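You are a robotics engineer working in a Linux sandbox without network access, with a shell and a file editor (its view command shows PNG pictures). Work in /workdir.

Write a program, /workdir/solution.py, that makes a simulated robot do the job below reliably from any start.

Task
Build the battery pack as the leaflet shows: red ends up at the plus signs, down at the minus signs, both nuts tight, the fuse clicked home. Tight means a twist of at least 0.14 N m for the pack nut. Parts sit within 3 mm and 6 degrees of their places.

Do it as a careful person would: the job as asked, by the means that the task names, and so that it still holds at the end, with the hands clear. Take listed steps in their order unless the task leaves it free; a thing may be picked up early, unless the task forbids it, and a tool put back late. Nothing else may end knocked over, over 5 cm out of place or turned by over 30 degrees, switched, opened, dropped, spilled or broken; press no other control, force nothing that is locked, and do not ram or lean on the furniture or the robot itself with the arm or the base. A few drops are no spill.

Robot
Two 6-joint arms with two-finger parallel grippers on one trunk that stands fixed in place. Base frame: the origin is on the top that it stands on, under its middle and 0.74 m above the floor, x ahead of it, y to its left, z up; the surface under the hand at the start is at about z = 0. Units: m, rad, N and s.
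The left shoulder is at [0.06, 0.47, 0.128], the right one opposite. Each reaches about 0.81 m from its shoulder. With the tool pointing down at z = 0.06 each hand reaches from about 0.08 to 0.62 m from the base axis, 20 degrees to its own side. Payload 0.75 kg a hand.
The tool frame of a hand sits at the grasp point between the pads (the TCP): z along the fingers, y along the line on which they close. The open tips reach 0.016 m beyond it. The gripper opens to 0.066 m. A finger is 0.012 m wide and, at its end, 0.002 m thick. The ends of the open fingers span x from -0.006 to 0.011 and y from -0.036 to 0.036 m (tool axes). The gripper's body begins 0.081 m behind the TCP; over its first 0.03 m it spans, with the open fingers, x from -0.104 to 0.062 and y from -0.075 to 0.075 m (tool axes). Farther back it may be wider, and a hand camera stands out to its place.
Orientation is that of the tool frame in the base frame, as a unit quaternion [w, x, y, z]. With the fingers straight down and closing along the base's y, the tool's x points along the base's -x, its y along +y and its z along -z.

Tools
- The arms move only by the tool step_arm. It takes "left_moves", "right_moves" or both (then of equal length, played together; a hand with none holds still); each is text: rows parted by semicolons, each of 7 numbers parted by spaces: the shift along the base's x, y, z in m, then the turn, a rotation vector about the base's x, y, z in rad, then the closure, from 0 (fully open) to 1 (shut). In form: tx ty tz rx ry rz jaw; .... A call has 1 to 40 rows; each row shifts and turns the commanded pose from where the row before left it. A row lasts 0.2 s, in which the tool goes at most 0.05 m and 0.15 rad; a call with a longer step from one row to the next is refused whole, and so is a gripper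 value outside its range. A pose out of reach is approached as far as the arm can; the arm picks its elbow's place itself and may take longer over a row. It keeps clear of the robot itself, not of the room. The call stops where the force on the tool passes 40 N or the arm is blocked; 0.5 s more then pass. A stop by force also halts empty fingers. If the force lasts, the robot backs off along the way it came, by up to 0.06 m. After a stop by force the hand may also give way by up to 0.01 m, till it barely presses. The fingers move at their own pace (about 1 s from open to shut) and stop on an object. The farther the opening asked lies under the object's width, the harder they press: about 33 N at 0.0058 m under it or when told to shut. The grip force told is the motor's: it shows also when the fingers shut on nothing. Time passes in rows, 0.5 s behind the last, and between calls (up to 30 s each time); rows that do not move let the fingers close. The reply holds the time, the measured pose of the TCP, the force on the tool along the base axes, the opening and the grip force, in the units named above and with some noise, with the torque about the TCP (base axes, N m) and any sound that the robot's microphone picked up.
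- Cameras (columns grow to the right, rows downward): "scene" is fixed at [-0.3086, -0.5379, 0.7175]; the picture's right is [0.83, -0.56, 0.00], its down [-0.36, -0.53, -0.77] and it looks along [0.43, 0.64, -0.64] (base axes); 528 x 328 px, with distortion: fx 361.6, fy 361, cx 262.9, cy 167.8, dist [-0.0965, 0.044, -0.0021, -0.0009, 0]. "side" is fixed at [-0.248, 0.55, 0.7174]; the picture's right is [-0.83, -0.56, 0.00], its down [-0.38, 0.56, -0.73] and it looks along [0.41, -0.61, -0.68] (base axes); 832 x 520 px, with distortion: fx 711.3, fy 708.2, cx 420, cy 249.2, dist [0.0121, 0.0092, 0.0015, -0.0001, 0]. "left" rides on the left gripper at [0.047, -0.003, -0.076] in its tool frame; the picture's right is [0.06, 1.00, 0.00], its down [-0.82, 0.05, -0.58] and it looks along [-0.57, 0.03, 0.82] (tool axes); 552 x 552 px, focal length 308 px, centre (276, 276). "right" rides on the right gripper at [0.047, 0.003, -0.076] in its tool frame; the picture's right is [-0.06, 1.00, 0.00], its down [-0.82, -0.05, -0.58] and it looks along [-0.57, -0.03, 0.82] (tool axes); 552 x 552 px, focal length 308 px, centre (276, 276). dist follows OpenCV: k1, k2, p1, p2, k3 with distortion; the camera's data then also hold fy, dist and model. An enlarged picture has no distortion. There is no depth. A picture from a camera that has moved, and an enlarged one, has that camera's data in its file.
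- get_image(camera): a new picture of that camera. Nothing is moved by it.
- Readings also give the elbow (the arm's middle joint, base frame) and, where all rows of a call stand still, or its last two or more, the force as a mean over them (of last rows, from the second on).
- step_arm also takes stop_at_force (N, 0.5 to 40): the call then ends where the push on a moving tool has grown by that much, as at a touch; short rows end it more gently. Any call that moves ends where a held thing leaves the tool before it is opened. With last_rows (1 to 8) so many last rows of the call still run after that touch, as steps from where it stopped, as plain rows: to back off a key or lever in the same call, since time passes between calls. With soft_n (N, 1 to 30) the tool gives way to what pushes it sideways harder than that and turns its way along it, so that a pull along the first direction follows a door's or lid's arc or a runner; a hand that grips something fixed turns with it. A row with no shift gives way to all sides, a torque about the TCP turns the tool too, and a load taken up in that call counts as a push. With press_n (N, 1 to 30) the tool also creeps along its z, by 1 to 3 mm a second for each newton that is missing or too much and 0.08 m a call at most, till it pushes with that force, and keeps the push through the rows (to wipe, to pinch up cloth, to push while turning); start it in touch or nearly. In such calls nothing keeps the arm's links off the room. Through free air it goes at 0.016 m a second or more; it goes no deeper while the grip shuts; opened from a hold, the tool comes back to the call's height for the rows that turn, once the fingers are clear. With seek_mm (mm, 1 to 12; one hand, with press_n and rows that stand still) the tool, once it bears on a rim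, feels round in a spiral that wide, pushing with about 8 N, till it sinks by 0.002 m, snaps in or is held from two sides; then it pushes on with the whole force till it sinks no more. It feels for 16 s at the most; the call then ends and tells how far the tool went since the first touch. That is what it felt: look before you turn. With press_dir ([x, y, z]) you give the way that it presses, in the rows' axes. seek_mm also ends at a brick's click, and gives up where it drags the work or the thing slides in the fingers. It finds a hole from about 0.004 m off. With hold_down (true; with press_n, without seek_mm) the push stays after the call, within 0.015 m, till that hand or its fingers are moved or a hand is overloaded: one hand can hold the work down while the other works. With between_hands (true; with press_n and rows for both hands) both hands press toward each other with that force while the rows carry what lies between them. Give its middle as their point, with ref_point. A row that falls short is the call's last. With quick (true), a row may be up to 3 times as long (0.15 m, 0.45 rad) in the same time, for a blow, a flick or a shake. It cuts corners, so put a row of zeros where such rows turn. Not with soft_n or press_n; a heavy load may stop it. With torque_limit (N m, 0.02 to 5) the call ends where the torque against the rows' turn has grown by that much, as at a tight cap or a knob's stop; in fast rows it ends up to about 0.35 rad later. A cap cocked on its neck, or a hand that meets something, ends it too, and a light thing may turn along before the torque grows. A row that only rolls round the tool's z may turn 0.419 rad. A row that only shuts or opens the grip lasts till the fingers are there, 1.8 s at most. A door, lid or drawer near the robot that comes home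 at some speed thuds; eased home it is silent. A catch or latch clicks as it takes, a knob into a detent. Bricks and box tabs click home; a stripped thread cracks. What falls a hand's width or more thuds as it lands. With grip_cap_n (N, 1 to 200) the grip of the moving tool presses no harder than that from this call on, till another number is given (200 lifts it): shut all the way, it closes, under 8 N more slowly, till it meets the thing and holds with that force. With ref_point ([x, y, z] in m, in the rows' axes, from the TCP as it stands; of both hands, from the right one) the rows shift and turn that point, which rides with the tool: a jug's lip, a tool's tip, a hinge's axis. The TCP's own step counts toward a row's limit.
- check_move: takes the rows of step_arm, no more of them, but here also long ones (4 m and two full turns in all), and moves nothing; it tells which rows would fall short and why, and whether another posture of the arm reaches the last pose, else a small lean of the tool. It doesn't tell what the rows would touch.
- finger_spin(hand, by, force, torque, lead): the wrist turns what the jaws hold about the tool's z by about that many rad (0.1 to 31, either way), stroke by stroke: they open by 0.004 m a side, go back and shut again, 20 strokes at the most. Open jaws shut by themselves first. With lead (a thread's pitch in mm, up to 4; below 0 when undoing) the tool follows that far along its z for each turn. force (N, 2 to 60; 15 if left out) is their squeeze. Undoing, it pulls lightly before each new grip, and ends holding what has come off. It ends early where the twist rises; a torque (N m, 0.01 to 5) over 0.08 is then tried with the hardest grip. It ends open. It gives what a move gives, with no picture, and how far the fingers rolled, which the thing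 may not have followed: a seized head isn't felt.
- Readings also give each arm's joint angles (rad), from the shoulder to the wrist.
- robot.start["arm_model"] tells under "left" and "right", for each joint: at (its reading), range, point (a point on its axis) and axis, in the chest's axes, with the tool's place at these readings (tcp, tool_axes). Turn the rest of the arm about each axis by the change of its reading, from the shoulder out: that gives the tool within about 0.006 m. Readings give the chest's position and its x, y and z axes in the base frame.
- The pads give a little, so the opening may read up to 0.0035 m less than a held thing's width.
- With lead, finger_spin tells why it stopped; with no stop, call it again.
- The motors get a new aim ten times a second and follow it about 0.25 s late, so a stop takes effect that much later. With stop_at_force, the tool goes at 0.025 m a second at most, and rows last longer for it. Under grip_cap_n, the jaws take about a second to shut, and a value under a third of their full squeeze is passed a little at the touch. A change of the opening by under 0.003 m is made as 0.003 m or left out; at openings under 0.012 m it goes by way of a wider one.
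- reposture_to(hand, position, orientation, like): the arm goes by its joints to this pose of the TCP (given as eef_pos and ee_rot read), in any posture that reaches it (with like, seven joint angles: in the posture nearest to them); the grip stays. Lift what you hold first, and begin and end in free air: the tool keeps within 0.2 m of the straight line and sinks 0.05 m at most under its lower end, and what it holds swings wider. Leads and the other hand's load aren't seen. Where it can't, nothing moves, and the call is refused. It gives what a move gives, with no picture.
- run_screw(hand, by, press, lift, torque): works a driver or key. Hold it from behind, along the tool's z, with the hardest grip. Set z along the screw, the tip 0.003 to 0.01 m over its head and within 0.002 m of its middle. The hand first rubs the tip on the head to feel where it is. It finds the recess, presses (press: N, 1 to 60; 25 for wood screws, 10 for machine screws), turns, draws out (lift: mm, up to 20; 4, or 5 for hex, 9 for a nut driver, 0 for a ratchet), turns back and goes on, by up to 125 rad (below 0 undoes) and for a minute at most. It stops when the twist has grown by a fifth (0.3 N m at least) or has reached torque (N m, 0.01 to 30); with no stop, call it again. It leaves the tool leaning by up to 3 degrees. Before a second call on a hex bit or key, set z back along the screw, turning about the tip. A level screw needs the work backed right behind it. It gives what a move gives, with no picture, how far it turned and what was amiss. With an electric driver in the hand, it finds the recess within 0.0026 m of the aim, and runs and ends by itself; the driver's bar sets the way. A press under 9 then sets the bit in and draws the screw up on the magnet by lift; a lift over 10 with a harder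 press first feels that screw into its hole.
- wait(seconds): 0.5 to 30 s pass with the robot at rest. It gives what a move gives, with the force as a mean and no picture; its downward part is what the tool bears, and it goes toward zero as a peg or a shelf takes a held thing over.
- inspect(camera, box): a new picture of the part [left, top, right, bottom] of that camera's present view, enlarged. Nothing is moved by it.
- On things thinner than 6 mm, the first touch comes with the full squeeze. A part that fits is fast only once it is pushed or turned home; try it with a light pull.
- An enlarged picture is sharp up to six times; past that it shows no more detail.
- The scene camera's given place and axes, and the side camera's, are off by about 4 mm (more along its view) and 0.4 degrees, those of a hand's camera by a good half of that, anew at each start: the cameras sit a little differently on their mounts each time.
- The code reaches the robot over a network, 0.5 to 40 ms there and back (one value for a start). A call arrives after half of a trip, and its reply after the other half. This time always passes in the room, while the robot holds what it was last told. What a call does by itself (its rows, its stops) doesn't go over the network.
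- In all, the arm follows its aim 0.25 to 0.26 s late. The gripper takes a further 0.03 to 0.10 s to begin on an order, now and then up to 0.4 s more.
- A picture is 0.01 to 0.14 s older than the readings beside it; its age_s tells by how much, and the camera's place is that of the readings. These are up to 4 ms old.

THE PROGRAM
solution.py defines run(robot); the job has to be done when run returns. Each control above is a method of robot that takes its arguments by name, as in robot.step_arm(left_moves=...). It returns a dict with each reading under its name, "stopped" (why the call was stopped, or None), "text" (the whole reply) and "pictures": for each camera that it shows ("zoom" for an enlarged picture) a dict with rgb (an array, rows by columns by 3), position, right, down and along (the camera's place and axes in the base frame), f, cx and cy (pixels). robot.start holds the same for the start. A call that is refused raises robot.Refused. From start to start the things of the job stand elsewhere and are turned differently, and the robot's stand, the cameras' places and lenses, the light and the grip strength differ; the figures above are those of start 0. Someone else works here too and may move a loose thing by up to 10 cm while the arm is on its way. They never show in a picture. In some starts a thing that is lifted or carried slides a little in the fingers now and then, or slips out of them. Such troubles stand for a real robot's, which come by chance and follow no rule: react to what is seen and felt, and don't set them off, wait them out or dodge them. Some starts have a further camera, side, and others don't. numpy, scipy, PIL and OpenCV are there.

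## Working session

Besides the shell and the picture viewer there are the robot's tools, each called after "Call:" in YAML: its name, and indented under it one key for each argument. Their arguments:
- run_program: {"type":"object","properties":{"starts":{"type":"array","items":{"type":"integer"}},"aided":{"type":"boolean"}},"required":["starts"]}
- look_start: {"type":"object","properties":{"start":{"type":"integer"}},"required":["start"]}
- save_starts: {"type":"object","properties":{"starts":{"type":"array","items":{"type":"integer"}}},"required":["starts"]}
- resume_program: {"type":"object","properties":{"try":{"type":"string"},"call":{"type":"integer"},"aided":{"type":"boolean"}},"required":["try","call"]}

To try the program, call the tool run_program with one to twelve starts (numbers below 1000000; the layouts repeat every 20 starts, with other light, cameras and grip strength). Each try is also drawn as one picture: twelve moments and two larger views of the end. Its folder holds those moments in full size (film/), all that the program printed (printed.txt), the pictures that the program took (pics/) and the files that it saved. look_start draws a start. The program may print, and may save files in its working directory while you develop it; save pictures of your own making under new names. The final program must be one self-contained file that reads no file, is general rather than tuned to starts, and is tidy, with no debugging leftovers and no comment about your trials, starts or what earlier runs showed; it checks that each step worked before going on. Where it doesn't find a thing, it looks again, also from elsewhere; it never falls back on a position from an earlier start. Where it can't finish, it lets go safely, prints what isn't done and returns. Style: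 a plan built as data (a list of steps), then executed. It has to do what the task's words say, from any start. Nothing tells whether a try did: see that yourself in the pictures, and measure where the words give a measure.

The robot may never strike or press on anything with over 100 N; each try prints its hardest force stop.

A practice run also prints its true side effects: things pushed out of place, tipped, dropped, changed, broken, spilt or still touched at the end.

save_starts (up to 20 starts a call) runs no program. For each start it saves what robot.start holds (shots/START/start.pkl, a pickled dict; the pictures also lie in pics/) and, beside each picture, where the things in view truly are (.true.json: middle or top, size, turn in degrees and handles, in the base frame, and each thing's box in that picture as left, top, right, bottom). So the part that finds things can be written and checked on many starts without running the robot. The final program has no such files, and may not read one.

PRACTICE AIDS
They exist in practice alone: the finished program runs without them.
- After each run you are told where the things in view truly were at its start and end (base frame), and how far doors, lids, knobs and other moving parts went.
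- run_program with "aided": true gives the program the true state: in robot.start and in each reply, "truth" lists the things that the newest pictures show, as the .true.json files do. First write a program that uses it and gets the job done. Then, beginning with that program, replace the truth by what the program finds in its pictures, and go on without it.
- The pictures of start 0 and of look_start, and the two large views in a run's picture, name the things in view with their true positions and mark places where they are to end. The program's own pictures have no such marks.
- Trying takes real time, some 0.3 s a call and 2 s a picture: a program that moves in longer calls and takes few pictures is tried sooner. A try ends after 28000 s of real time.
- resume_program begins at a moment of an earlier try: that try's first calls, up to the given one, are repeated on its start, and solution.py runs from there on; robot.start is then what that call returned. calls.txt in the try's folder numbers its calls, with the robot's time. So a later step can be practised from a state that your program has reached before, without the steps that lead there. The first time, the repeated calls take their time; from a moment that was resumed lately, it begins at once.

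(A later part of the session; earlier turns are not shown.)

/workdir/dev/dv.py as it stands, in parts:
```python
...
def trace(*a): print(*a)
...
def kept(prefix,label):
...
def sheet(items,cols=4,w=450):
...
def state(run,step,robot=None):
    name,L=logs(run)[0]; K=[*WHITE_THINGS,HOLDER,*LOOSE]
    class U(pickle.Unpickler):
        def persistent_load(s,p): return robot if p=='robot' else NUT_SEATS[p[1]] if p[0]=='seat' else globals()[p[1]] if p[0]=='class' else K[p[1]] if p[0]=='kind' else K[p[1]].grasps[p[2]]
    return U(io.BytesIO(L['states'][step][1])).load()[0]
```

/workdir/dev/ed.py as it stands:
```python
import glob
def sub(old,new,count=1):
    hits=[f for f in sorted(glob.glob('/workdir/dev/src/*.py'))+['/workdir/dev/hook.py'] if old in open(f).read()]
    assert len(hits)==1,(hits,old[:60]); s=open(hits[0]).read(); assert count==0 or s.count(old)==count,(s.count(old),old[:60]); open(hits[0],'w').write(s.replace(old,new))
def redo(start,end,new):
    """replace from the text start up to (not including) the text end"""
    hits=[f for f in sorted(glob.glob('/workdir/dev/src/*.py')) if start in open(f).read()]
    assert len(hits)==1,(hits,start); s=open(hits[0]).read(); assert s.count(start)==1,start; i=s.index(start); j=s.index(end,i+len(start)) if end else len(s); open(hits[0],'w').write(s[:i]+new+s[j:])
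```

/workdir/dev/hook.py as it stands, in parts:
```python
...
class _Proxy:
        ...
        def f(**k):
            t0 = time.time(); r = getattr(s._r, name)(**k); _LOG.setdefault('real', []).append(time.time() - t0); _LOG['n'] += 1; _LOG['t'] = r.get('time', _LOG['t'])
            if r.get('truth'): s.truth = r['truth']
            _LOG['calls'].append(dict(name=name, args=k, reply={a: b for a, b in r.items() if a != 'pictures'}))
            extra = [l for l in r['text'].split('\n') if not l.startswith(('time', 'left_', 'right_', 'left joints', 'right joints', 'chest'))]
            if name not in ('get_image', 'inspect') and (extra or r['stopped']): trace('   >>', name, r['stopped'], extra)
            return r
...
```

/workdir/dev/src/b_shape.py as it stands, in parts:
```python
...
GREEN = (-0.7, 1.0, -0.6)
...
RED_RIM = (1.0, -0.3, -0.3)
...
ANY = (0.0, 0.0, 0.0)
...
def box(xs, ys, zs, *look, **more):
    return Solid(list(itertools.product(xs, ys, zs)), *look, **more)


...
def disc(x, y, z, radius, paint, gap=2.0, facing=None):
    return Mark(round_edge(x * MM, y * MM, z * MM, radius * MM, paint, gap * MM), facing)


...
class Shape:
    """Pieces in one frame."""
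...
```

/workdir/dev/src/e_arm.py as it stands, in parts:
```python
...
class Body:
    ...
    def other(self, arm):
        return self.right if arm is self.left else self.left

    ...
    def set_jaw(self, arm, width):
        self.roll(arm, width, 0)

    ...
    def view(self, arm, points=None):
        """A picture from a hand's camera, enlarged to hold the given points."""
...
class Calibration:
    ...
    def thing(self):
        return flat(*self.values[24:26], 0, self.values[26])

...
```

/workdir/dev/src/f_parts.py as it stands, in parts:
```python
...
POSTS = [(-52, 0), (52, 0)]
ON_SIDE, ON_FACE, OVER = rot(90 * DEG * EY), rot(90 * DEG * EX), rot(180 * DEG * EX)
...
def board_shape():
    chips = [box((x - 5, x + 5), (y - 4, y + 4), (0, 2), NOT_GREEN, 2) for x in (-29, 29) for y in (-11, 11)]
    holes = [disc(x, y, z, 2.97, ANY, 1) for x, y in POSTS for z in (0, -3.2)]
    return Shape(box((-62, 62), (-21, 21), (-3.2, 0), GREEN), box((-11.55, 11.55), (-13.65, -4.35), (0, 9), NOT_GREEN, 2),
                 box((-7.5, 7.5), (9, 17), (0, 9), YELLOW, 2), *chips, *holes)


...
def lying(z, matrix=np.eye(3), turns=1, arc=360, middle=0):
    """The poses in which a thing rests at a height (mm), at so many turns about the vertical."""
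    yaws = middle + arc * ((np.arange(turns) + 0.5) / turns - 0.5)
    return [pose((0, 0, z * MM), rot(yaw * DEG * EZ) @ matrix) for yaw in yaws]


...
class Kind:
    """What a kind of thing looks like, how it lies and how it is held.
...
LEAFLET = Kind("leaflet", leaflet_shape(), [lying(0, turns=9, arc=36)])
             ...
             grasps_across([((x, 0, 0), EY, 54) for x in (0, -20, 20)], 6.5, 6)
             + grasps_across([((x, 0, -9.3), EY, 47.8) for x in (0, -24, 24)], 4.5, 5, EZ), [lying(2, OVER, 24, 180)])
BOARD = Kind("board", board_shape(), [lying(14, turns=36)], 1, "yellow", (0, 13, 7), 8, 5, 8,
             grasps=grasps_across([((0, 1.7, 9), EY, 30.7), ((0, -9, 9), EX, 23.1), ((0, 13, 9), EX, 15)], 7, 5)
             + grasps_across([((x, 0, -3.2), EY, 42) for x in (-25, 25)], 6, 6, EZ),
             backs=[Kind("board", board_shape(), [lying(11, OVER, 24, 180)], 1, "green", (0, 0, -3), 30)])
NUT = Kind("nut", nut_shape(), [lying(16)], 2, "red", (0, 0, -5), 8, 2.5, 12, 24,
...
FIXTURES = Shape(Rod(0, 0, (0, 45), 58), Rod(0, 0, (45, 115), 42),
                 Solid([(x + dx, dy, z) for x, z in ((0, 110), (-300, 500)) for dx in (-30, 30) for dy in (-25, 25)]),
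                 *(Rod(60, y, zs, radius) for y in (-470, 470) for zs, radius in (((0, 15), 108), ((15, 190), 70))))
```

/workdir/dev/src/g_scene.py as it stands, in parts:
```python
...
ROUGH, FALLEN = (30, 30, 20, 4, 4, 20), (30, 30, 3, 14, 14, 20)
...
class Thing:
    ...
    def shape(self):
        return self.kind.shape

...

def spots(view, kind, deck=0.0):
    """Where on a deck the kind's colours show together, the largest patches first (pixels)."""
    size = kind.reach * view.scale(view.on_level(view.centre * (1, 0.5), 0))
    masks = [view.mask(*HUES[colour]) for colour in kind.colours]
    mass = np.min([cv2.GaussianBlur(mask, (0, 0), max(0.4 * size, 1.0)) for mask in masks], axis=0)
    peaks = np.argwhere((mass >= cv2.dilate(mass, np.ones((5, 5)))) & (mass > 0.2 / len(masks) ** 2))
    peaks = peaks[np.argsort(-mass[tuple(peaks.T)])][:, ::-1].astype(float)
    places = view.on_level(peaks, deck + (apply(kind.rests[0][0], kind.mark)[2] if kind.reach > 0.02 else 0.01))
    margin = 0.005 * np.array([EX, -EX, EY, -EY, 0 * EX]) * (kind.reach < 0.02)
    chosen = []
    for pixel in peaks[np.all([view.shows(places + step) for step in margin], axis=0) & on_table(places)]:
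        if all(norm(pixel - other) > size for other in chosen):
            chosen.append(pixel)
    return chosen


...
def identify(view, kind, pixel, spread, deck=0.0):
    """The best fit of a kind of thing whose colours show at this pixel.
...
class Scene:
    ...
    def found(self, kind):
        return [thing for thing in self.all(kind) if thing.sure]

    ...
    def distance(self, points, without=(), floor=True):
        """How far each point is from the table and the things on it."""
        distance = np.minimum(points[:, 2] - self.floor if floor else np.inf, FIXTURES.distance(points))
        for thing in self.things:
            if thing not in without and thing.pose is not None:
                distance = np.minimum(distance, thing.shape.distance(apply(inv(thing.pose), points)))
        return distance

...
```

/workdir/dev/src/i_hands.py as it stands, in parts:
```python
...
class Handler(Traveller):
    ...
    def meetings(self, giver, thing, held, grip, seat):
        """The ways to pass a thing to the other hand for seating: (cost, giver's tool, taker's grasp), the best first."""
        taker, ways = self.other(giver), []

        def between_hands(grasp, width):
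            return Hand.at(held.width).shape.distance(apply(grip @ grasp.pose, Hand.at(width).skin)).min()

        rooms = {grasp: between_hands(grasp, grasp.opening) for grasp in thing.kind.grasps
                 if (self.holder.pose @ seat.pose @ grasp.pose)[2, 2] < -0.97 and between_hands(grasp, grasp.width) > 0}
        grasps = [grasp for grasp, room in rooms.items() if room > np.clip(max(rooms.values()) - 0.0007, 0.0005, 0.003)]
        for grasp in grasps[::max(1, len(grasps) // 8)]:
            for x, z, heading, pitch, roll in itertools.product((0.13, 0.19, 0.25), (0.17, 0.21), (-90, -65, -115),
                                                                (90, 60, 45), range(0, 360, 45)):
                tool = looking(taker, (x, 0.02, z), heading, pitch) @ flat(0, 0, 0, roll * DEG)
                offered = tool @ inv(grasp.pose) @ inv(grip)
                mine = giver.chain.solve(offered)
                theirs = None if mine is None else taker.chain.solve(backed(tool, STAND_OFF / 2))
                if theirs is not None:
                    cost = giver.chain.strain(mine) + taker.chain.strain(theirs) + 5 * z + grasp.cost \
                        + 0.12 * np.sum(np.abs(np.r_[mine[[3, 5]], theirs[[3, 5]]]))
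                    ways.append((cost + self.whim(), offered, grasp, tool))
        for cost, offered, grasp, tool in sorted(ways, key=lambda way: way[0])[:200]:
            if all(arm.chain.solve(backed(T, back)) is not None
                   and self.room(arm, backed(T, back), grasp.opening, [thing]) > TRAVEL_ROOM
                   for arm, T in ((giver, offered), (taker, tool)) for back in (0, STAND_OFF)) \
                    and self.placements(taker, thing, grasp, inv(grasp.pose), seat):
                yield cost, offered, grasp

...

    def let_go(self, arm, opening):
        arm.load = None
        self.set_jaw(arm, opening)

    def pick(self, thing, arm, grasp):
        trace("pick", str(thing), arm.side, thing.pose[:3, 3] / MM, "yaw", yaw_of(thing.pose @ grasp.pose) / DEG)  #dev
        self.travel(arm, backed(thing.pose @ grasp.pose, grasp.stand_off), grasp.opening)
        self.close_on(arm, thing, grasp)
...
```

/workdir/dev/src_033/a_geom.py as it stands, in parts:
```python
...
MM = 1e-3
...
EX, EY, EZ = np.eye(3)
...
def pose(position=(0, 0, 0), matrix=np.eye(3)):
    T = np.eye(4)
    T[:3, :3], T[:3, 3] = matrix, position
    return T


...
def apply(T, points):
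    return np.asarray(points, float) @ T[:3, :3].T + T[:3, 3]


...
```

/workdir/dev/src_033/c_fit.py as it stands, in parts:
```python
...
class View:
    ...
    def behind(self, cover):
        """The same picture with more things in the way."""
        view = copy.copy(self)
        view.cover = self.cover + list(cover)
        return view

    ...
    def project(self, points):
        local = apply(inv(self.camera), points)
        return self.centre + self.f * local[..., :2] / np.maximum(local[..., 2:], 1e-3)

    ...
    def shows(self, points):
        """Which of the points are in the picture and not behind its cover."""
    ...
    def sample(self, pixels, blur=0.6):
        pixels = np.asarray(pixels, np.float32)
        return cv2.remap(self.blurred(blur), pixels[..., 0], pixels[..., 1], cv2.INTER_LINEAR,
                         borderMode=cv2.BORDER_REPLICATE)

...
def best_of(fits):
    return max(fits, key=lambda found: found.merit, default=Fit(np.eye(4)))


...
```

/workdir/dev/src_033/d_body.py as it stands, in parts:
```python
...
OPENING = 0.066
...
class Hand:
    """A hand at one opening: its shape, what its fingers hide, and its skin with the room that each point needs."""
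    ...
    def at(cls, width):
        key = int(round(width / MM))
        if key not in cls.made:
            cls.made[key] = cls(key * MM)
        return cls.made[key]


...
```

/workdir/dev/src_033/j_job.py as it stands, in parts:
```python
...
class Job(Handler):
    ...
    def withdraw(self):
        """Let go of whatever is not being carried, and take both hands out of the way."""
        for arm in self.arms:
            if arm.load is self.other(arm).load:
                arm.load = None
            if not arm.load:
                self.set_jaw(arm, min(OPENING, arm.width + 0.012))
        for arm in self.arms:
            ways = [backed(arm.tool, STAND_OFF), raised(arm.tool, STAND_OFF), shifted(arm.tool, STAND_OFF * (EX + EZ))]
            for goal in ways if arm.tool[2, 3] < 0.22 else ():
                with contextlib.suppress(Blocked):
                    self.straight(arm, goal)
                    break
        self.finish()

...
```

```bash
cd /workdir/dev; cat dv.py; echo ------; cat t82.py; echo ------; cat t83.py; echo -----; cat t71.py; echo ----; cat x_slip2.py
```

```text
import glob,pickle,re,sys
def trace(*a): print(*a)
def keep(*a,**k): pass
for _f in sorted(glob.glob('/workdir/dev/src/*.py')): exec(open(_f).read())
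np.set_printoptions(precision=2, suppress=True, linewidth=200)
def logs(prefix): return [(d.split('/')[-1],pickle.load(open(d+'/log.pkl','rb'))) for d in sorted(glob.glob('/workdir/runs/'+prefix+'*')) if glob.glob(d+'/log.pkl') and d.split('/')[-1]>='009']
def kept(prefix,label):
    out=[]
    for name,L in logs(prefix):
        for v in L['views']:
            if re.search(label,v['label']):
                rgb=cv2.imdecode(np.frombuffer(v['rgb'],np.uint8),1)[:,:,::-1]
                V=View(dict(rgb=rgb,f=v['f'],cx=v['cx'],cy=v['cy']),v['camera'])
                r=[c['reply'] for c in L['calls'][:v['n']] if 'left_gripper_width' in c['reply']]
                if len(v['cover'])>=2 and r:
                    ws=[r[-1][s+'_gripper_width'] for s in('left','right')]
                    V.cover=[(Hand.at(w).cover if norm((T-V.camera)[:3,3])<0.1 else Hand.at(w).shape,T) for w,T in zip(ws,v['cover'][:2])]
                V.name,V.n,V.label,V.T,V.rec,V.truth=name,v['n'],v['label'],v['items'][0][0] if v['items'] else None,v,L['calls'][v['n']-1]['reply'].get('truth')
                out.append(V)
    return out
def refine_dims(make,p0,items,spread=(9,9,9,5,5,5),prior=1.0,rounds=4):
    """items: [view,T]; joint fit of the dims p and all poses"""
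    p=np.array(p0,float); items=[[v,T] for v,T in items]
    for it in range(rounds):
        S=make(*p); H=np.diag(np.ones(len(p))/np.square(prior)); g=-H@(p-p0); tot=[]
        for item in items:
            v=item[0]; F=fit(v,S,item[1],spread,reaches=(4,3,2,2)); T=item[1]=F.pose; tot.append(F.share)
            P,px,n,gap=find_edges(v,S,T,3); ok=np.isfinite(gap); P,px,n,gap=P[ok],px[ok],n[ok],gap[ok]
            moved=P+1e-6*np.concatenate([np.eye(3)[:,None]+0*P,np.cross(np.eye(3)[:,None],P)])
            A=1e6*np.sum((v.project(apply(T,moved))-px)*n,axis=2).T; B=[]
            for k in range(len(p)):
                q=p.copy(); q[k]+=0.01; S2=make(*q); P2=np.vstack([pc.edges(apply(inv(T),v.camera[:3,3])) for pc in S2.pieces])[:,:3]
                P2=P2[np.argmin(np.linalg.norm(P[:,None]-P2,axis=2),axis=1)]; d=np.sum((v.project(apply(T,P2))-px)*n,axis=1)/0.01
                B.append(np.where(np.linalg.norm(P2-P,axis=1)<5e-5,d,0))
            B=np.array(B).T; w=1/(1+(gap/1.2)**2)**2/4
            AA=A.T@(w[:,None]*A)+np.diag(1/(np.array(spread)*np.repeat([MM,DEG],3))**2); AB=A.T@(w[:,None]*B); K=np.linalg.solve(AA,AB)
            H+=B.T@(w[:,None]*B)-AB.T@K; g+=B.T@(w*gap)-K.T@(A.T@(w*gap))
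        p+=np.linalg.solve(H,g); print(p,'sd',np.sqrt(np.diag(np.linalg.inv(H))),'share',np.mean(tot).round(3))
    return p,items
def sheet(items,cols=4,w=450):
    out=[]
    for v,pairs in items:
        im=v.rgb.astype(np.uint8)[:,:,::-1].copy(); k=w/max(im.shape[:2]); im=cv2.resize(im,None,fx=k,fy=k,interpolation=cv2.INTER_AREA if k<1 else cv2.INTER_CUBIC)
        for S,T in pairs:
            P,px,n,f=find_edges(v,S,T,2)
            for p,ff in zip(px,f): cv2.circle(im,tuple(((p+.5)*k*16-8).astype(int)),14,(0,255,255) if abs(ff)<1 else (255,0,255),-1,cv2.LINE_AA,4)
        o=np.zeros((w,w,3),np.uint8); o[:im.shape[0],:im.shape[1]]=im[:w,:w]
        for c,t in(((0,0,0),3),((0,255,255),1)): cv2.putText(o,f"{getattr(v,'name','')} {getattr(v,'n','')}",(3,14),0,.5,c,t)
        out.append(o)
    while len(out)%cols: out.append(np.zeros((w,w,3),np.uint8))
    cv2.imwrite('/workdir/dev/t.png',np.vstack([np.hstack(out[i:i+cols]) for i in range(0,len(out),cols)]))
import io
def state(run,step,robot=None):
    name,L=logs(run)[0]; K=[*WHITE_THINGS,HOLDER,*LOOSE]
    class U(pickle.Unpickler):
        def persistent_load(s,p): return robot if p=='robot' else NUT_SEATS[p[1]] if p[0]=='seat' else globals()[p[1]] if p[0]=='class' else K[p[1]] if p[0]=='kind' else K[p[1]].grasps[p[2]]
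    return U(io.BytesIO(L['states'][step][1])).load()[0]
------
from dv import *
import dv,time
dv.trace=lambda *a: None
items=[]
for run,step,kind,n in (('033_start114',9,PLATE,355),('030_start35',10,BOARD,387)):
    J=state(run,step); S=J.scene; V=[v for v in kept(run,'survey') if v.n==n]
    for t in S.things: t.kind.__dict__.setdefault('backs',[])
    th=S.all(kind)[0]; th.sure=False; th.fallen=True; S.holder.sure=False; t0=time.process_time()
    S.search(V,S.holder.kind); S.search(V,kind,True)
    print(run,th.sure,getattr(th,'merit',0),th.pose[:3,3]/MM,th.pose[:3,2],time.process_time()-t0)
    items+=[(v,[(th.shape,th.pose)]) for v in V]
    for v in [v for v in kept(run,'examine') if v.n>n][:3]:
        f=S.look_again(v,th); print('  near',f and (f.merit,f.pose[:3,3]/MM,f.pose[:3,2]))
    if f: th.pose=f.pose
    J.mishaps=1; t0=time.process_time()
    P=J.picks([th]); print([(round(c,1),a.side,(g.pose[:3,3]/MM).round()) for c,_,a,g in P[:6]])
    seat=PLATE_SEAT if kind is PLATE else BOARD_SEAT
    (t,arm,g),ok=J.best_pick(seat); print(arm.side,g.pose[:3,3]/MM,ok,time.process_time()-t0)
    for k,(c,off,gr) in zip(range(3),J.meetings(arm,th,g,inv(g.pose),seat)): print('   meet',round(c,2),off[:3,3]/MM,off[:3,2],gr.pose[:3,3]/MM,gr.width/MM, Hand.at(g.width).shape.distance(apply(inv(g.pose)@gr.pose,Hand.at(gr.opening).skin)).min()/MM)
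sheet(items,4,400)
------
from dv import *
import dv
dv.trace=lambda *a: None
B=BOARD.backs[0]; out=[]
for run,lab,lo,hi in eval(sys.argv[1]):
    for v in [v for v in kept(run,lab) if lo<=v.n<=hi and v.name==run]:
        m=v.mask(*HUES['green']); im=v.rgb.astype(np.uint8)[:,:,::-1].copy()
        cs,_=cv2.findContours(m.astype(np.uint8),cv2.RETR_LIST,cv2.CHAIN_APPROX_NONE); cv2.drawContours(im,cs,-1,(255,0,255),1)
        for p in spots(v,B)[:4]: cv2.circle(im,tuple(p.astype(int)),6,(0,0,255),2)
        im=cv2.resize(im,(400,400),interpolation=cv2.INTER_AREA); cv2.putText(im,f'{run[4:]} {v.n}',(3,14),0,.5,(0,255,255),1); out.append(im)
while len(out)%4: out.append(0*out[0])
cv2.imwrite('t.png',np.vstack([np.hstack(out[i:i+4]) for i in range(0,len(out),4)]))
-----
from dv import *
V=[]
for run,label,lo,hi in eval(sys.argv[1]):
    V+=[v for v in kept(run,label) if lo<=v.n<=hi]
K={k.name:k for k in (HOLDER,*LOOSE)}; out=[]
for v in V:
    im=v.rgb.astype(np.uint8)[:,:,::-1].copy(); w=int(sys.argv[3]) if len(sys.argv)>3 else 380; k=w/im.shape[0]; im=cv2.resize(im,(w,w),interpolation=cv2.INTER_AREA)
    for T,(P,px,n,f) in v.rec['items']:
        for p,ff in zip(px,f): cv2.circle(im,tuple(((p+.5)*k*16-8).astype(int)),12,(0,255,255) if abs(ff)<1 else (255,0,255),-1,cv2.LINE_AA,4)
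    for c,t in(((0,0,0),3),((0,255,255),1)): cv2.putText(im,f"{v.name[4:]} {v.n} {v.label}",(3,14),0,.5,c,t)
    out.append(im)
cols=int(sys.argv[2]) if len(sys.argv)>2 else 5
while len(out)%cols: out.append(0*out[0])
cv2.imwrite('t.png',np.vstack([np.hstack(out[i:i+cols]) for i in range(0,len(out),cols)]))
----
# forced slips: the plate and the board each fall twice, somewhere along the way to their seat
_follow0, _pick0 = Body.follow, Handler.pick
def _todo(self):
    if 'todo' not in _LOG:
        _LOG['todo'] = dict(rng=np.random.default_rng(int(abs(self.robot.start['left_eef_pos'][0]) * 1e6) + 5), plate=2, board=2, count=0)
    return _LOG['todo']
def _pick(self, thing, arm, grasp):
    todo = _todo(self); todo['count'] = 0
    _pick0(self, thing, arm, grasp)
    if todo.get(str(thing), 0) > 0 and grasp.pose[2, 2] < 0:
        todo['count'] = int(todo['rng'].choice([1, 1, 2, 2, 2, 3]))
def _follow(self, routes, pace=FAST, free=True):
    todo = _todo(self)
    for arm, route in routes.items():
        if arm.load and todo['count'] > 0:
            todo['count'] -= 1
            if todo['count'] == 0:
                thing, grasp = arm.load, arm.grasp; todo[str(thing)] -= 1
                stops = [(i, j) for i, path in enumerate(route) for j in range(1, len(path))]
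                i, j = stops[int(len(stops) * todo['rng'].uniform(0.3, 0.999))]
                _follow0(self, {arm: list(route[:i]) + [list(route[i][:j + 1])]}, pace, free)
                trace('FORCED SLIP', str(thing), thing.pose[:3, 3] / MM, 'in holder', (inv(self.holder.pose) @ thing.pose)[:3, 3] / MM)
                arm.load = None; self.set_jaw(arm, min(OPENING, grasp.width + 0.012)); arm.load = thing
                self.straight(arm, raised(arm.tool, 0.02)); self.set_jaw(arm, 0)
    return _follow0(self, routes, pace, free)
Handler.pick, Body.follow = _pick, _follow
```

```bash
cd /workdir/dev; cat > e20.py <<'EOF'
from ed import *
sub('''for x in (0, -24, 24)], 4.5, 5, EZ)''','''for x in (-24, 24)], 4.5, 5, EZ)''')
sub('''for x in (-25, 25)], 6, 6, EZ)''','''for x in (-32, 32)], 6, 6, EZ)''')
sub('''        def between_hands(grasp, width):
            return Hand.at(held.width).shape.distance(apply(grip @ grasp.pose, Hand.at(width).skin)).min()
''','''        def between_hands(grasp, width):
            return Hand.at(held.width).shape.distance(apply(grip @ grasp.pose, Hand.at(width).skin)).min()
''')
sub('''        grasps = [grasp for grasp, room in rooms.items() if room > np.clip(max(rooms.values()) - 0.0007, 0.0005, 0.003)]
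''','''        ample = 0.014 if thing.kind.wide else 0.003
        grasps = [grasp for grasp, room in rooms.items() if room > np.clip(max(rooms.values()) - 0.0007, 0.0005, ample)]
''')
sub('''    def let_go(self, arm, opening):
        arm.load = None
        self.set_jaw(arm, opening)
''','''    def let_go(self, arm, opening):
        """Open the fingers; where they meet something on the way, they stop pressing on it."""
        arm.load = None
        self.set_jaw(arm, opening)
        if arm.width < opening - 0.004:
            self.set_jaw(arm, arm.width)
''')
sub('''            if arm.load is self.other(arm).load:
                arm.load = None
            if not arm.load:
                self.set_jaw(arm, min(OPENING, arm.width + 0.012))
''','''            if arm.load in (None, self.other(arm).load):
                self.let_go(arm, min(OPENING, arm.width + 0.012))
''')
EOF
python e20.py
cat > t84.py <<'EOF'
from dv import *
out=[]
for run,lab,lo,hi in [('034_start1','survey',440,440),('034_start10','survey',376,376),('034_start10','examine',395,473),('034_start15','survey',354,354),('034_start15','examine',360,360),('030_start35','survey',387,387)]:
    for v in [v for v in kept(run,lab) if lo<=v.n<=hi and v.name==run]:
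        im=v.rgb.astype(np.uint8)[:,:,::-1].copy(); print(run,v.n,im.shape,v.f)
        im=cv2.resize(im,(480,480),interpolation=cv2.INTER_AREA); cv2.putText(im,f'{run[4:]} {v.n}',(3,14),0,.5,(0,255,255),1); out.append(im)
out=[o for i,o in enumerate(out)][:20]
while len(out)%5: out.append(0*out[0])
cv2.imwrite('t.png',np.vstack([np.hstack(out[i:i+5]) for i in range(0,len(out),5)]))
EOF
python t84.py
```

```text
034_start1 440 (552, 552, 3) 308.4
034_start1 440 (552, 552, 3) 308.4
034_start1 440 (552, 552, 3) 308.4
034_start1 440 (552, 552, 3) 308.4
034_start10 376 (552, 552, 3) 308.4
034_start10 376 (552, 552, 3) 308.4
034_start10 376 (552, 552, 3) 308.4
034_start10 376 (552, 552, 3) 308.4
034_start10 395 (552, 552, 3) 533.7
034_start10 435 (552, 552, 3) 471.6
034_start10 473 (552, 552, 3) 528.7
034_start15 354 (552, 552, 3) 308.4
034_start15 354 (552, 552, 3) 308.4
034_start15 354 (552, 552, 3) 308.4
034_start15 354 (552, 552, 3) 308.4
034_start15 360 (552, 552, 3) 535.4
030_start35 387 (552, 552, 3) 308.4
030_start35 387 (552, 552, 3) 308.4
030_start35 387 (552, 552, 3) 308.4
030_start35 387 (552, 552, 3) 308.4
```

View /workdir/dev/t.png

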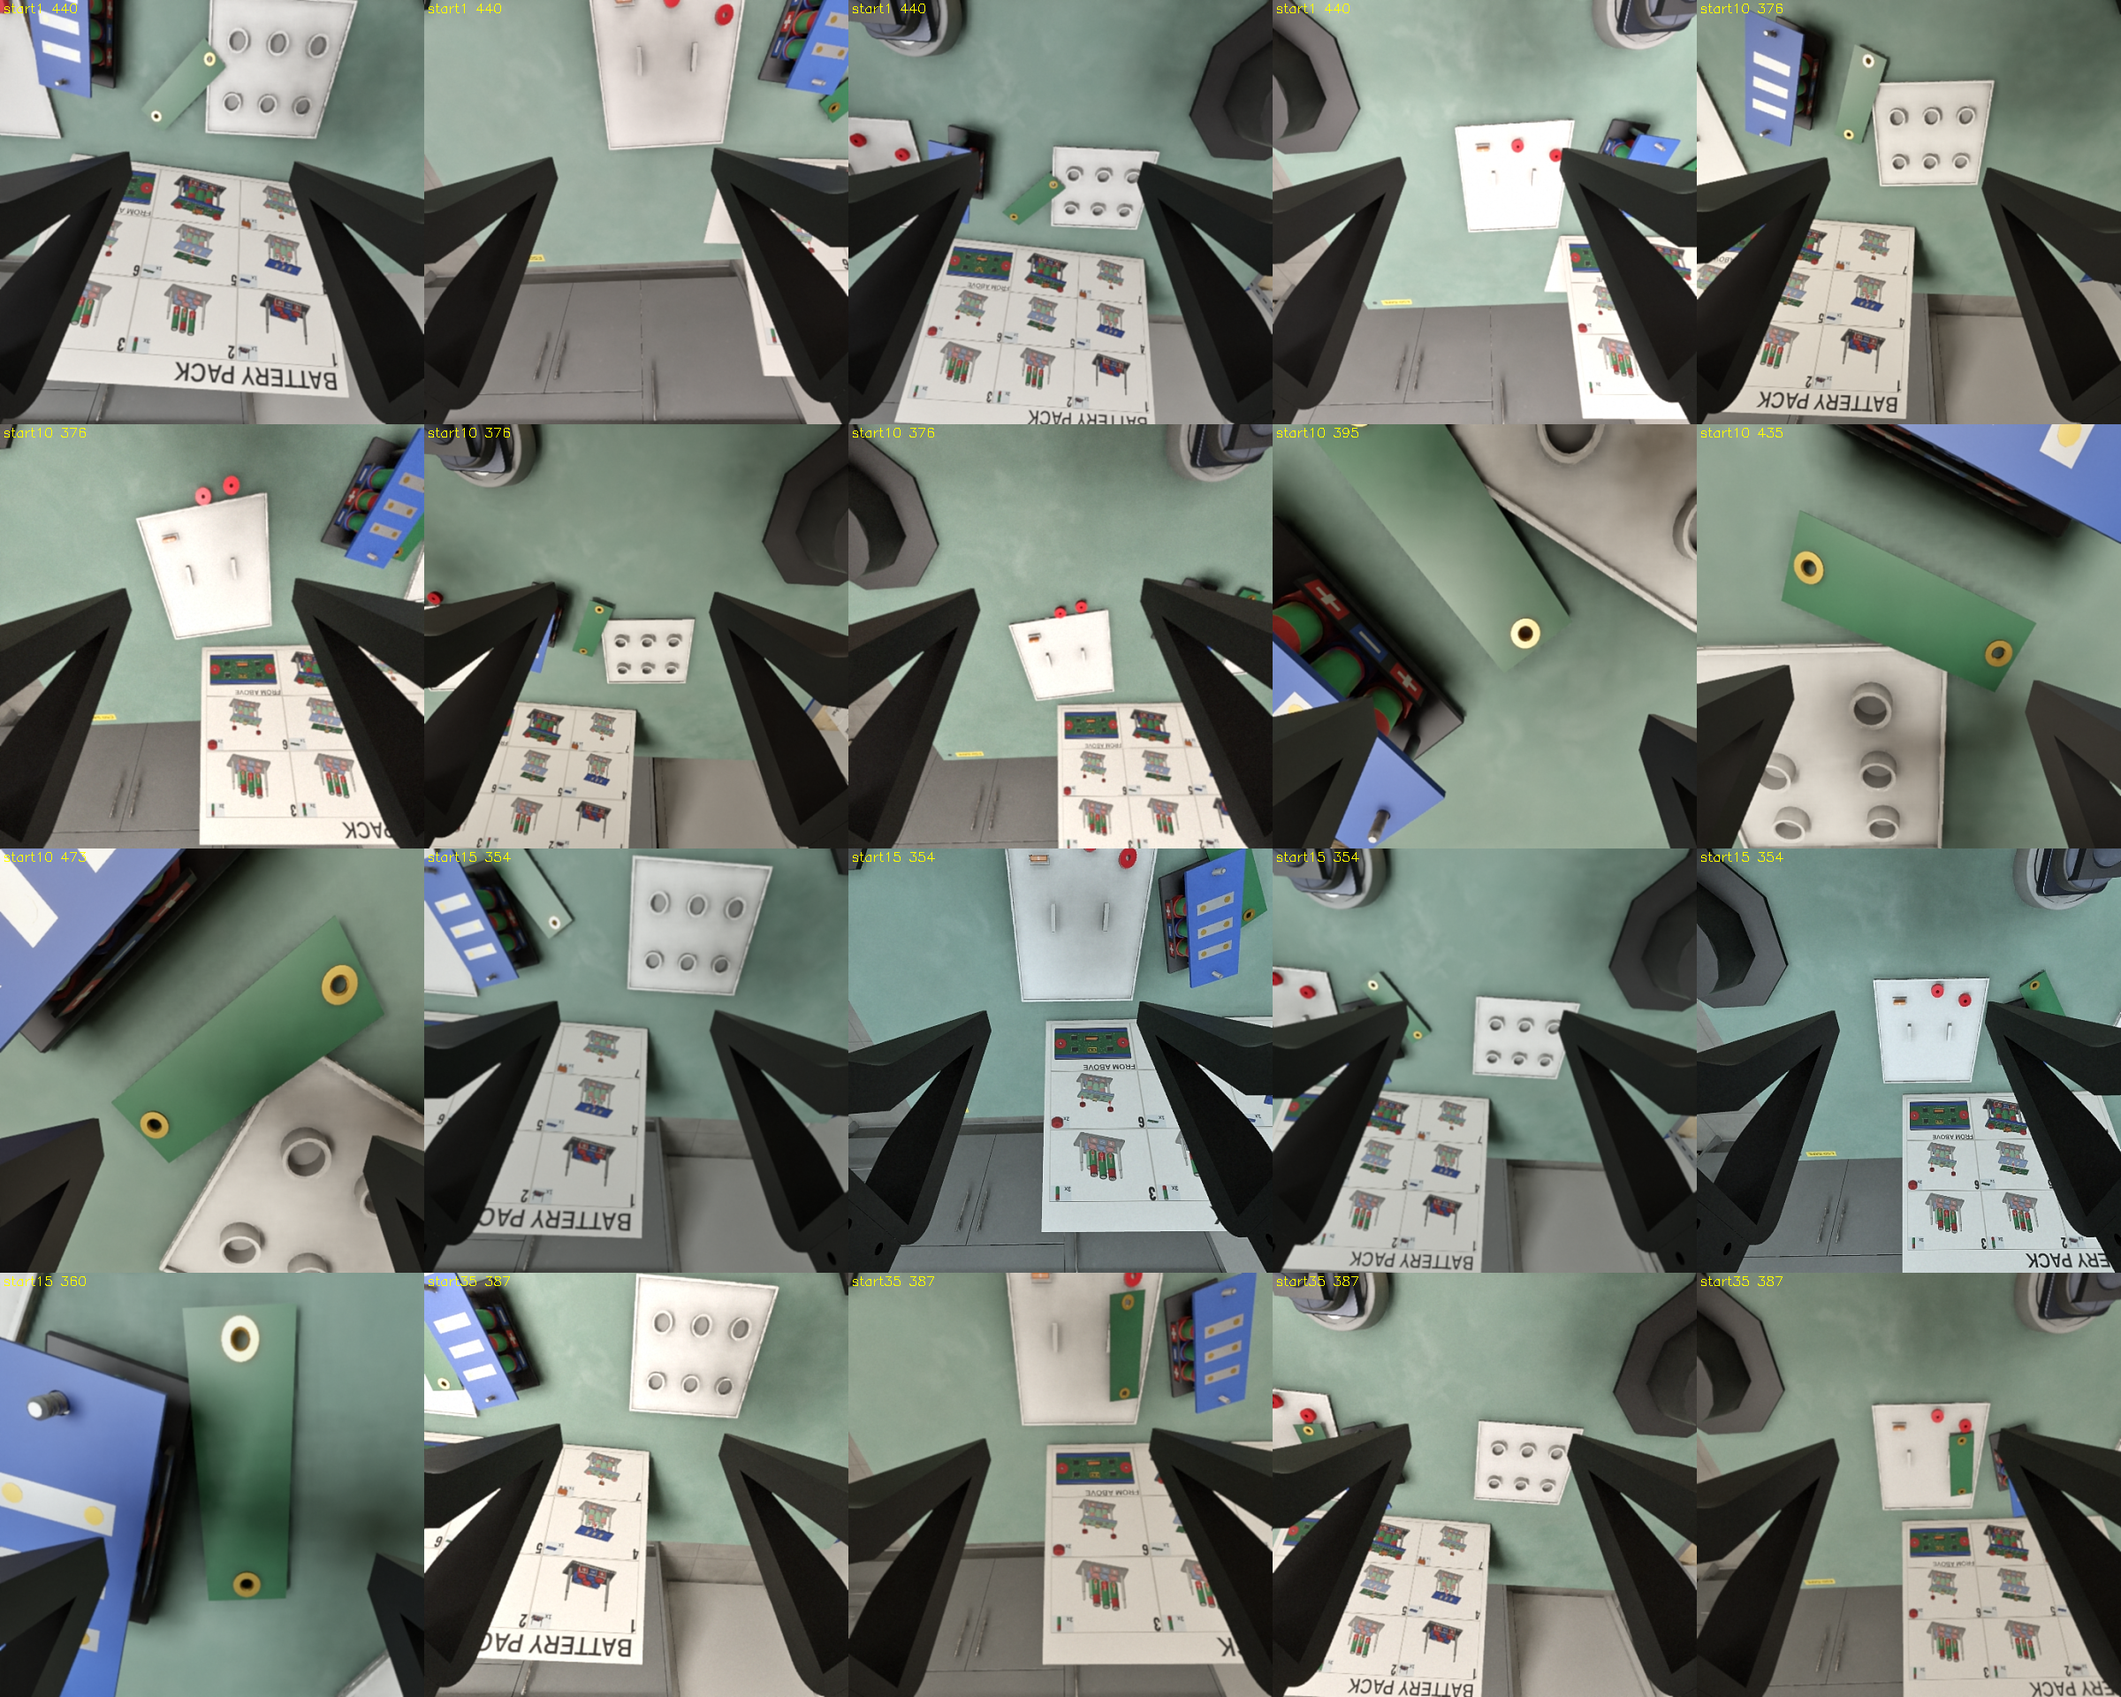

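```bash
cd /workdir/dev; cat > e21.py <<'EOF'
from ed import *
sub('''def spots(view, kind, deck=0.0):
    """Where on a deck the kind's colours show together, the largest patches first (pixels)."""
''','''def eyelets(view, z):
    """Where small bright rings show on a level, the plainest first (pixels)."""
    grid = np.dstack(np.meshgrid(np.arange(-0.15, 0.6, MM), np.arange(-0.5, 0.5, MM), z))
    red, radius = view.sample(view.project(grid))[..., 0], np.hypot(*np.mgrid[-10:11, -10:11])
    zones = radius < 2, np.abs(radius - 4.8) < 1.2, np.abs(radius - 9) < 1
    hole, ring, ground = (cv2.filter2D(red, -1, zone / zone.sum()) for zone in zones)
    score = np.minimum(ring - ground, 1.5 * (ring - hole))
    peaks = (score >= cv2.dilate(score, np.ones((9, 9)))) & (score > 20)
    places = grid[peaks][np.argsort(-score[peaks])]
    trace("  try eyelets", np.sort(-score[peaks])[:12], view.shows(places)[:12] * 1)  #dev
    return list(view.project(places[view.shows(places)]))


def spots(view, kind, deck=0.0):
    """Where on a deck the kind's colours show together, the largest patches first (pixels); without colours, its eyelets."""
    if not kind.colours:
        return eyelets(view, deck + 0.014)
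''')
sub('''    holes = [disc(x, y, z, 2.97, ANY, 1) for x, y in POSTS for z in (0, -3.2)]
    return Shape(box((-62, 62), (-21, 21), (-3.2, 0), GREEN),''','''    holes = [disc(x, y, z, 2.97, ANY, 1) for x, y in POSTS for z in (0, -3.2)]
    holes += [disc(x, y, -3.4, 6.5, RED_RIM, 1, -EZ) for x, y in POSTS]
    return Shape(box((-62, 62), (-21, 21), (-3.2, 0), GREEN),''')
sub('''backs=[Kind("board", board_shape(), [lying(11, OVER, 24, 180)], 1, "green", (0, 0, -3), 30)])''',
    '''backs=[Kind("board", board_shape(), [lying(11, OVER, 120)], mark=(52, 0, -3.2), reach=3)])''')
EOF
python e21.py
cat > t85.py <<'EOF'
from dv import *
import dv,time
out=[]; B=BOARD.backs[0]; items=[]
for run,lab,lo,hi in [('034_start1','survey',440,440),('034_start10','survey',376,376),('034_start10','examine',395,473),('034_start15','survey',354,354),('034_start15','examine',360,360),('030_start35','survey',387,387)]:
    J=state(run,10); 
    for v in [v for v in kept(run,lab) if lo<=v.n<=hi and v.name==run]:
        v=v.behind([(t.shape,t.pose) for t in J.scene.found(LEAFLET)]+[(FIXTURES,np.eye(4))])
        t0=time.process_time(); P=spots(v,B); t1=time.process_time(); F=[identify(v,B,p,FALLEN) for p in P[:4]]
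        print(run,v.n,len(P),round(t1-t0,2),round(time.process_time()-t1,1),[(round(f.merit,2),(f.pose[:3,3]/MM).round()) for f in F])
        if F: items.append((v,[(B.shape,best_of(F).pose)]))
sheet(items,5,400)
EOF
python t85.py
```

```text
  try eyelets [-110.1   -83.48  -45.07  -42.55  -40.55  -38.11  -37.28  -36.72  -36.1   -35.68  -34.98  -34.56] [1 1 0 0 0 0 1 1 0 0 0 0]
034_start1 440 32 0.32 8.3 [(0.47, array([256., 139.,   8.])), (0.5, array([256., 138.,  13.])), (0.25, array([357., 330.,  10.])), (0.18, array([347., 212.,  11.]))]
  try eyelets [-59.38 -48.23 -43.65 -40.88 -35.99 -35.65 -34.75 -34.07 -33.39 -33.36 -31.42 -28.52] [1 1 1 0 0 0 0 0 0 0 0 1]
034_start1 440 18 0.3 8.6 [(0.8, array([257., 134.,  13.])), (0.51, array([147.,  19., -13.])), (0.52, array([141.,   3.,  14.])), (0.0, array([372., -29.,  11.]))]
  try eyelets [-55.65 -51.73 -38.91 -36.49 -35.73 -34.96 -34.18 -32.78 -32.72 -32.4  -31.99 -31.08] [1 1 0 0 0 0 0 0 0 0 0 0]
034_start1 440 4 0.26 8.2 [(0.83, array([256., 138.,  10.])), (0.82, array([256., 138.,  10.])), (0.4, array([240., 263., 106.])), (0.25, array([338., 140.,  11.]))]
  try eyelets [-51.57 -47.42 -40.37 -38.18 -35.65 -34.3  -33.9  -33.11 -31.76 -31.3  -29.68 -29.01] [0 0 1 0 0 1 1 0 0 0 0 0]
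034_start1 440 8 0.24 8.2 [(0.0, array([203., -24.,  11.])), (0.49, array([201.,  38.,  11.])), (0.53, array([199.,  32.,  12.])), (0.3, array([183.,  40.,   7.]))]
  try eyelets [-101.31  -76.4   -42.13  -37.84  -33.88  -32.7   -29.69  -28.1   -26.66  -25.61  -24.91  -24.7 ] [1 1 1 1 1 0 1 0 1 1 0 0]
034_start10 376 35 0.23 7.4 [(0.44, array([353.,  55.,  11.])), (0.5, array([270., 109.,  14.])), (0.15, array([189., 294.,  11.])), (0.21, array([448., 125.,  11.]))]
  try eyelets [-44.54 -43.74 -41.93 -40.79 -40.71 -38.31 -33.96 -33.7  -33.18 -32.72 -32.15 -30.5 ] [1 1 1 1 1 0 0 0 1 0 0 0]
034_start10 376 20 0.27 6.0 [(0.0, array([ 164., -134.,   11.])), (0.24, array([ 174., -158.,   11.])), (0.55, array([268., 106.,  12.])), (0.18, array([ 178., -190.,   11.]))]
  try eyelets [-85.02 -53.62 -38.6  -37.68 -37.49 -35.62 -33.89 -33.59 -33.38 -33.1  -33.02 -32.96] [1 1 0 0 0 0 0 0 0 0 0 0]
034_start10 376 10 0.26 8.1 [(0.84, array([274., 107.,   5.])), (0.84, array([272., 108.,   9.])), (0.84, array([274., 107.,   5.])), (0.38, array([280., 216.,  11.]))]
  try eyelets [-45.48 -44.89 -38.79 -36.01 -31.36 -30.03 -29.83 -27.36 -26.39 -25.68 -25.6  -25.35] [1 1 0 0 0 0 1 0 0 0 0 0]
034_start10 376 4 0.3 7.1 [(0.13, array([ 263., -148.,   11.])), (0.28, array([ 254., -194.,   11.])), (0.24, array([ 221., -318.,   11.])), (0.35, array([ 467., -204.,    8.]))]
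  try eyelets [-124.37  -51.04  -50.15  -47.16  -43.49  -40.3   -40.2   -39.9   -39.6   -39.24  -38.24  -38.14] [1 0 0 0 1 0 0 0 1 0 0 0]
034_start10 395 26 0.33 7.1 [(0.38, array([291., 138.,  12.])), (0.0, array([224., -56.,  11.])), (0.19, array([269., -39.,  11.])), (0.09, array([260.,  94.,   9.]))]
  try eyelets [-120.34  -92.66  -49.77  -46.88  -46.38  -37.46  -35.86  -33.66  -33.14  -32.85  -31.53  -31.52] [1 1 0 0 1 0 0 1 0 0 0 0]
034_start10 435 13 0.36 8.7 [(0.66, array([270., 109.,   8.])), (0.67, array([270., 109.,   8.])), (0.21, array([335., 277.,  12.])), (0.0, array([311., 240.,  11.]))]
  try eyelets [-116.12 -106.19  -57.69  -39.26  -35.05  -34.36  -30.51  -29.83  -29.51  -29.49  -28.08  -27.28] [1 1 0 0 0 1 0 0 0 0 1 0]
034_start10 473 13 0.34 8.6 [(0.58, array([271., 108.,   9.])), (0.34, array([271., 109.,  11.])), (0.0, array([450., 158.,  11.])), (0.21, array([255., 162.,  19.]))]
  try eyelets [-61.59 -45.38 -40.91 -30.01 -29.75 -28.74 -27.99 -27.6  -26.05 -25.09 -24.8  -24.57] [1 1 1 0 1 1 0 0 0 1 1 0]
034_start15 354 10 0.23 5.8 [(0.42, array([186.,  71.,  12.])), (0.25, array([122., 352.,  11.])), (0.25, array([134., 142.,  10.])), (0.27, array([367., 341.,  11.]))]
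  try eyelets [-58.55 -44.5  -42.47 -41.2  -39.   -37.78 -37.51 -34.89 -34.81 -34.79 -33.9  -33.88] [1 0 0 0 1 0 1 1 1 1 0 0]
034_start15 354 31 0.27 10.1 [(0.58, array([217., 118.,  12.])), (0.36, array([320.,  -8.,  11.])), (0.38, array([233.,  17.,  10.])), (0.39, array([229.,  15.,  12.]))]
  try eyelets [-81.35 -72.05 -34.95 -33.96 -33.67 -32.56 -31.76 -30.7  -29.16 -28.9  -28.83 -28.12] [1 1 0 0 0 0 0 0 0 0 0 0]
034_start15 354 9 0.26 9.3 [(0.62, array([194.,  40.,  12.])), (0.58, array([229.,  19.,  12.])), (0.28, array([ 118., -178.,   11.])), (0.43, array([218., 344.,  11.]))]
  try eyelets [-69.93 -44.01 -41.67 -40.97 -40.15 -39.64 -39.3  -37.31 -36.68 -36.55 -35.03 -34.21] [1 0 0 0 0 0 0 0 0 1 0 0]
034_start15 354 10 0.3 8.2 [(0.9, array([196.,  39.,  12.])), (0.23, array([180., -33.,  11.])), (0.48, array([ 355., -131.,   12.])), (0.51, array([ 352., -189.,   12.]))]
  try eyelets [-99.63 -92.43 -52.84 -37.65 -35.26 -34.57 -34.57 -34.53 -34.51 -34.5  -34.49 -34.48] [1 1 0 0 1 0 0 0 0 0 0 0]
034_start15 360 13 0.31 6.1 [(0.0, array([115., -33.,  11.])), (0.31, array([275.,  98.,  13.])), (0.28, array([276.,  40.,  12.])), (0.0, array([259., -76.,  11.]))]
  try eyelets [-63.64 -54.91 -39.68 -39.29 -38.08 -37.36 -37.25 -36.48 -36.03 -35.24 -34.77 -30.79] [1 1 0 1 0 1 0 0 0 0 0 0]
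030_start35 387 33 0.21 7.9 [(0.76, array([ 244., -112.,   13.])), (0.43, array([121., 328.,  32.])), (0.0, array([130., 141.,  11.])), (0.41, array([364., 341.,  11.]))]
  try eyelets [-61.2  -55.37 -36.27 -35.42 -35.27 -35.19 -29.12 -28.95 -28.86 -28.84 -28.47 -28.29] [1 1 1 1 1 0 0 0 0 0 0 1]
030_start35 387 17 0.22 10.9 [(0.76, array([245., -98.,  10.])), (0.75, array([245., -98.,  11.])), (0.35, array([181., -49.,  11.])), (0.31, array([172., -49.,  11.]))]
  try eyelets [-91.43 -42.03 -37.98 -37.85 -37.84 -37.81 -37.78 -37.68 -37.45 -37.21 -37.01 -36.94] [1 0 0 0 0 0 1 0 0 0 0 0]
030_start35 387 7 0.26 7.2 [(0.77, array([ 246., -104.,   12.])), (0.0, array([231., 370.,  11.])), (0.29, array([286., 375.,  11.])), (0.61, array([ 126., -178.,   10.]))]
  try eyelets [-57.76 -38.48 -35.76 -27.58 -25.37 -24.48 -23.5  -23.29 -23.21 -23.02 -22.81 -22.63] [1 0 0 0 1 0 1 0 1 0 0 0]
030_start35 387 6 0.25 8.8 [(0.79, array([246., -99.,  10.])), (0.32, array([ 353., -196.,    9.])), (0.78, array([246., -99.,  11.])), (0.26, array([330., -13.,  11.]))]
```

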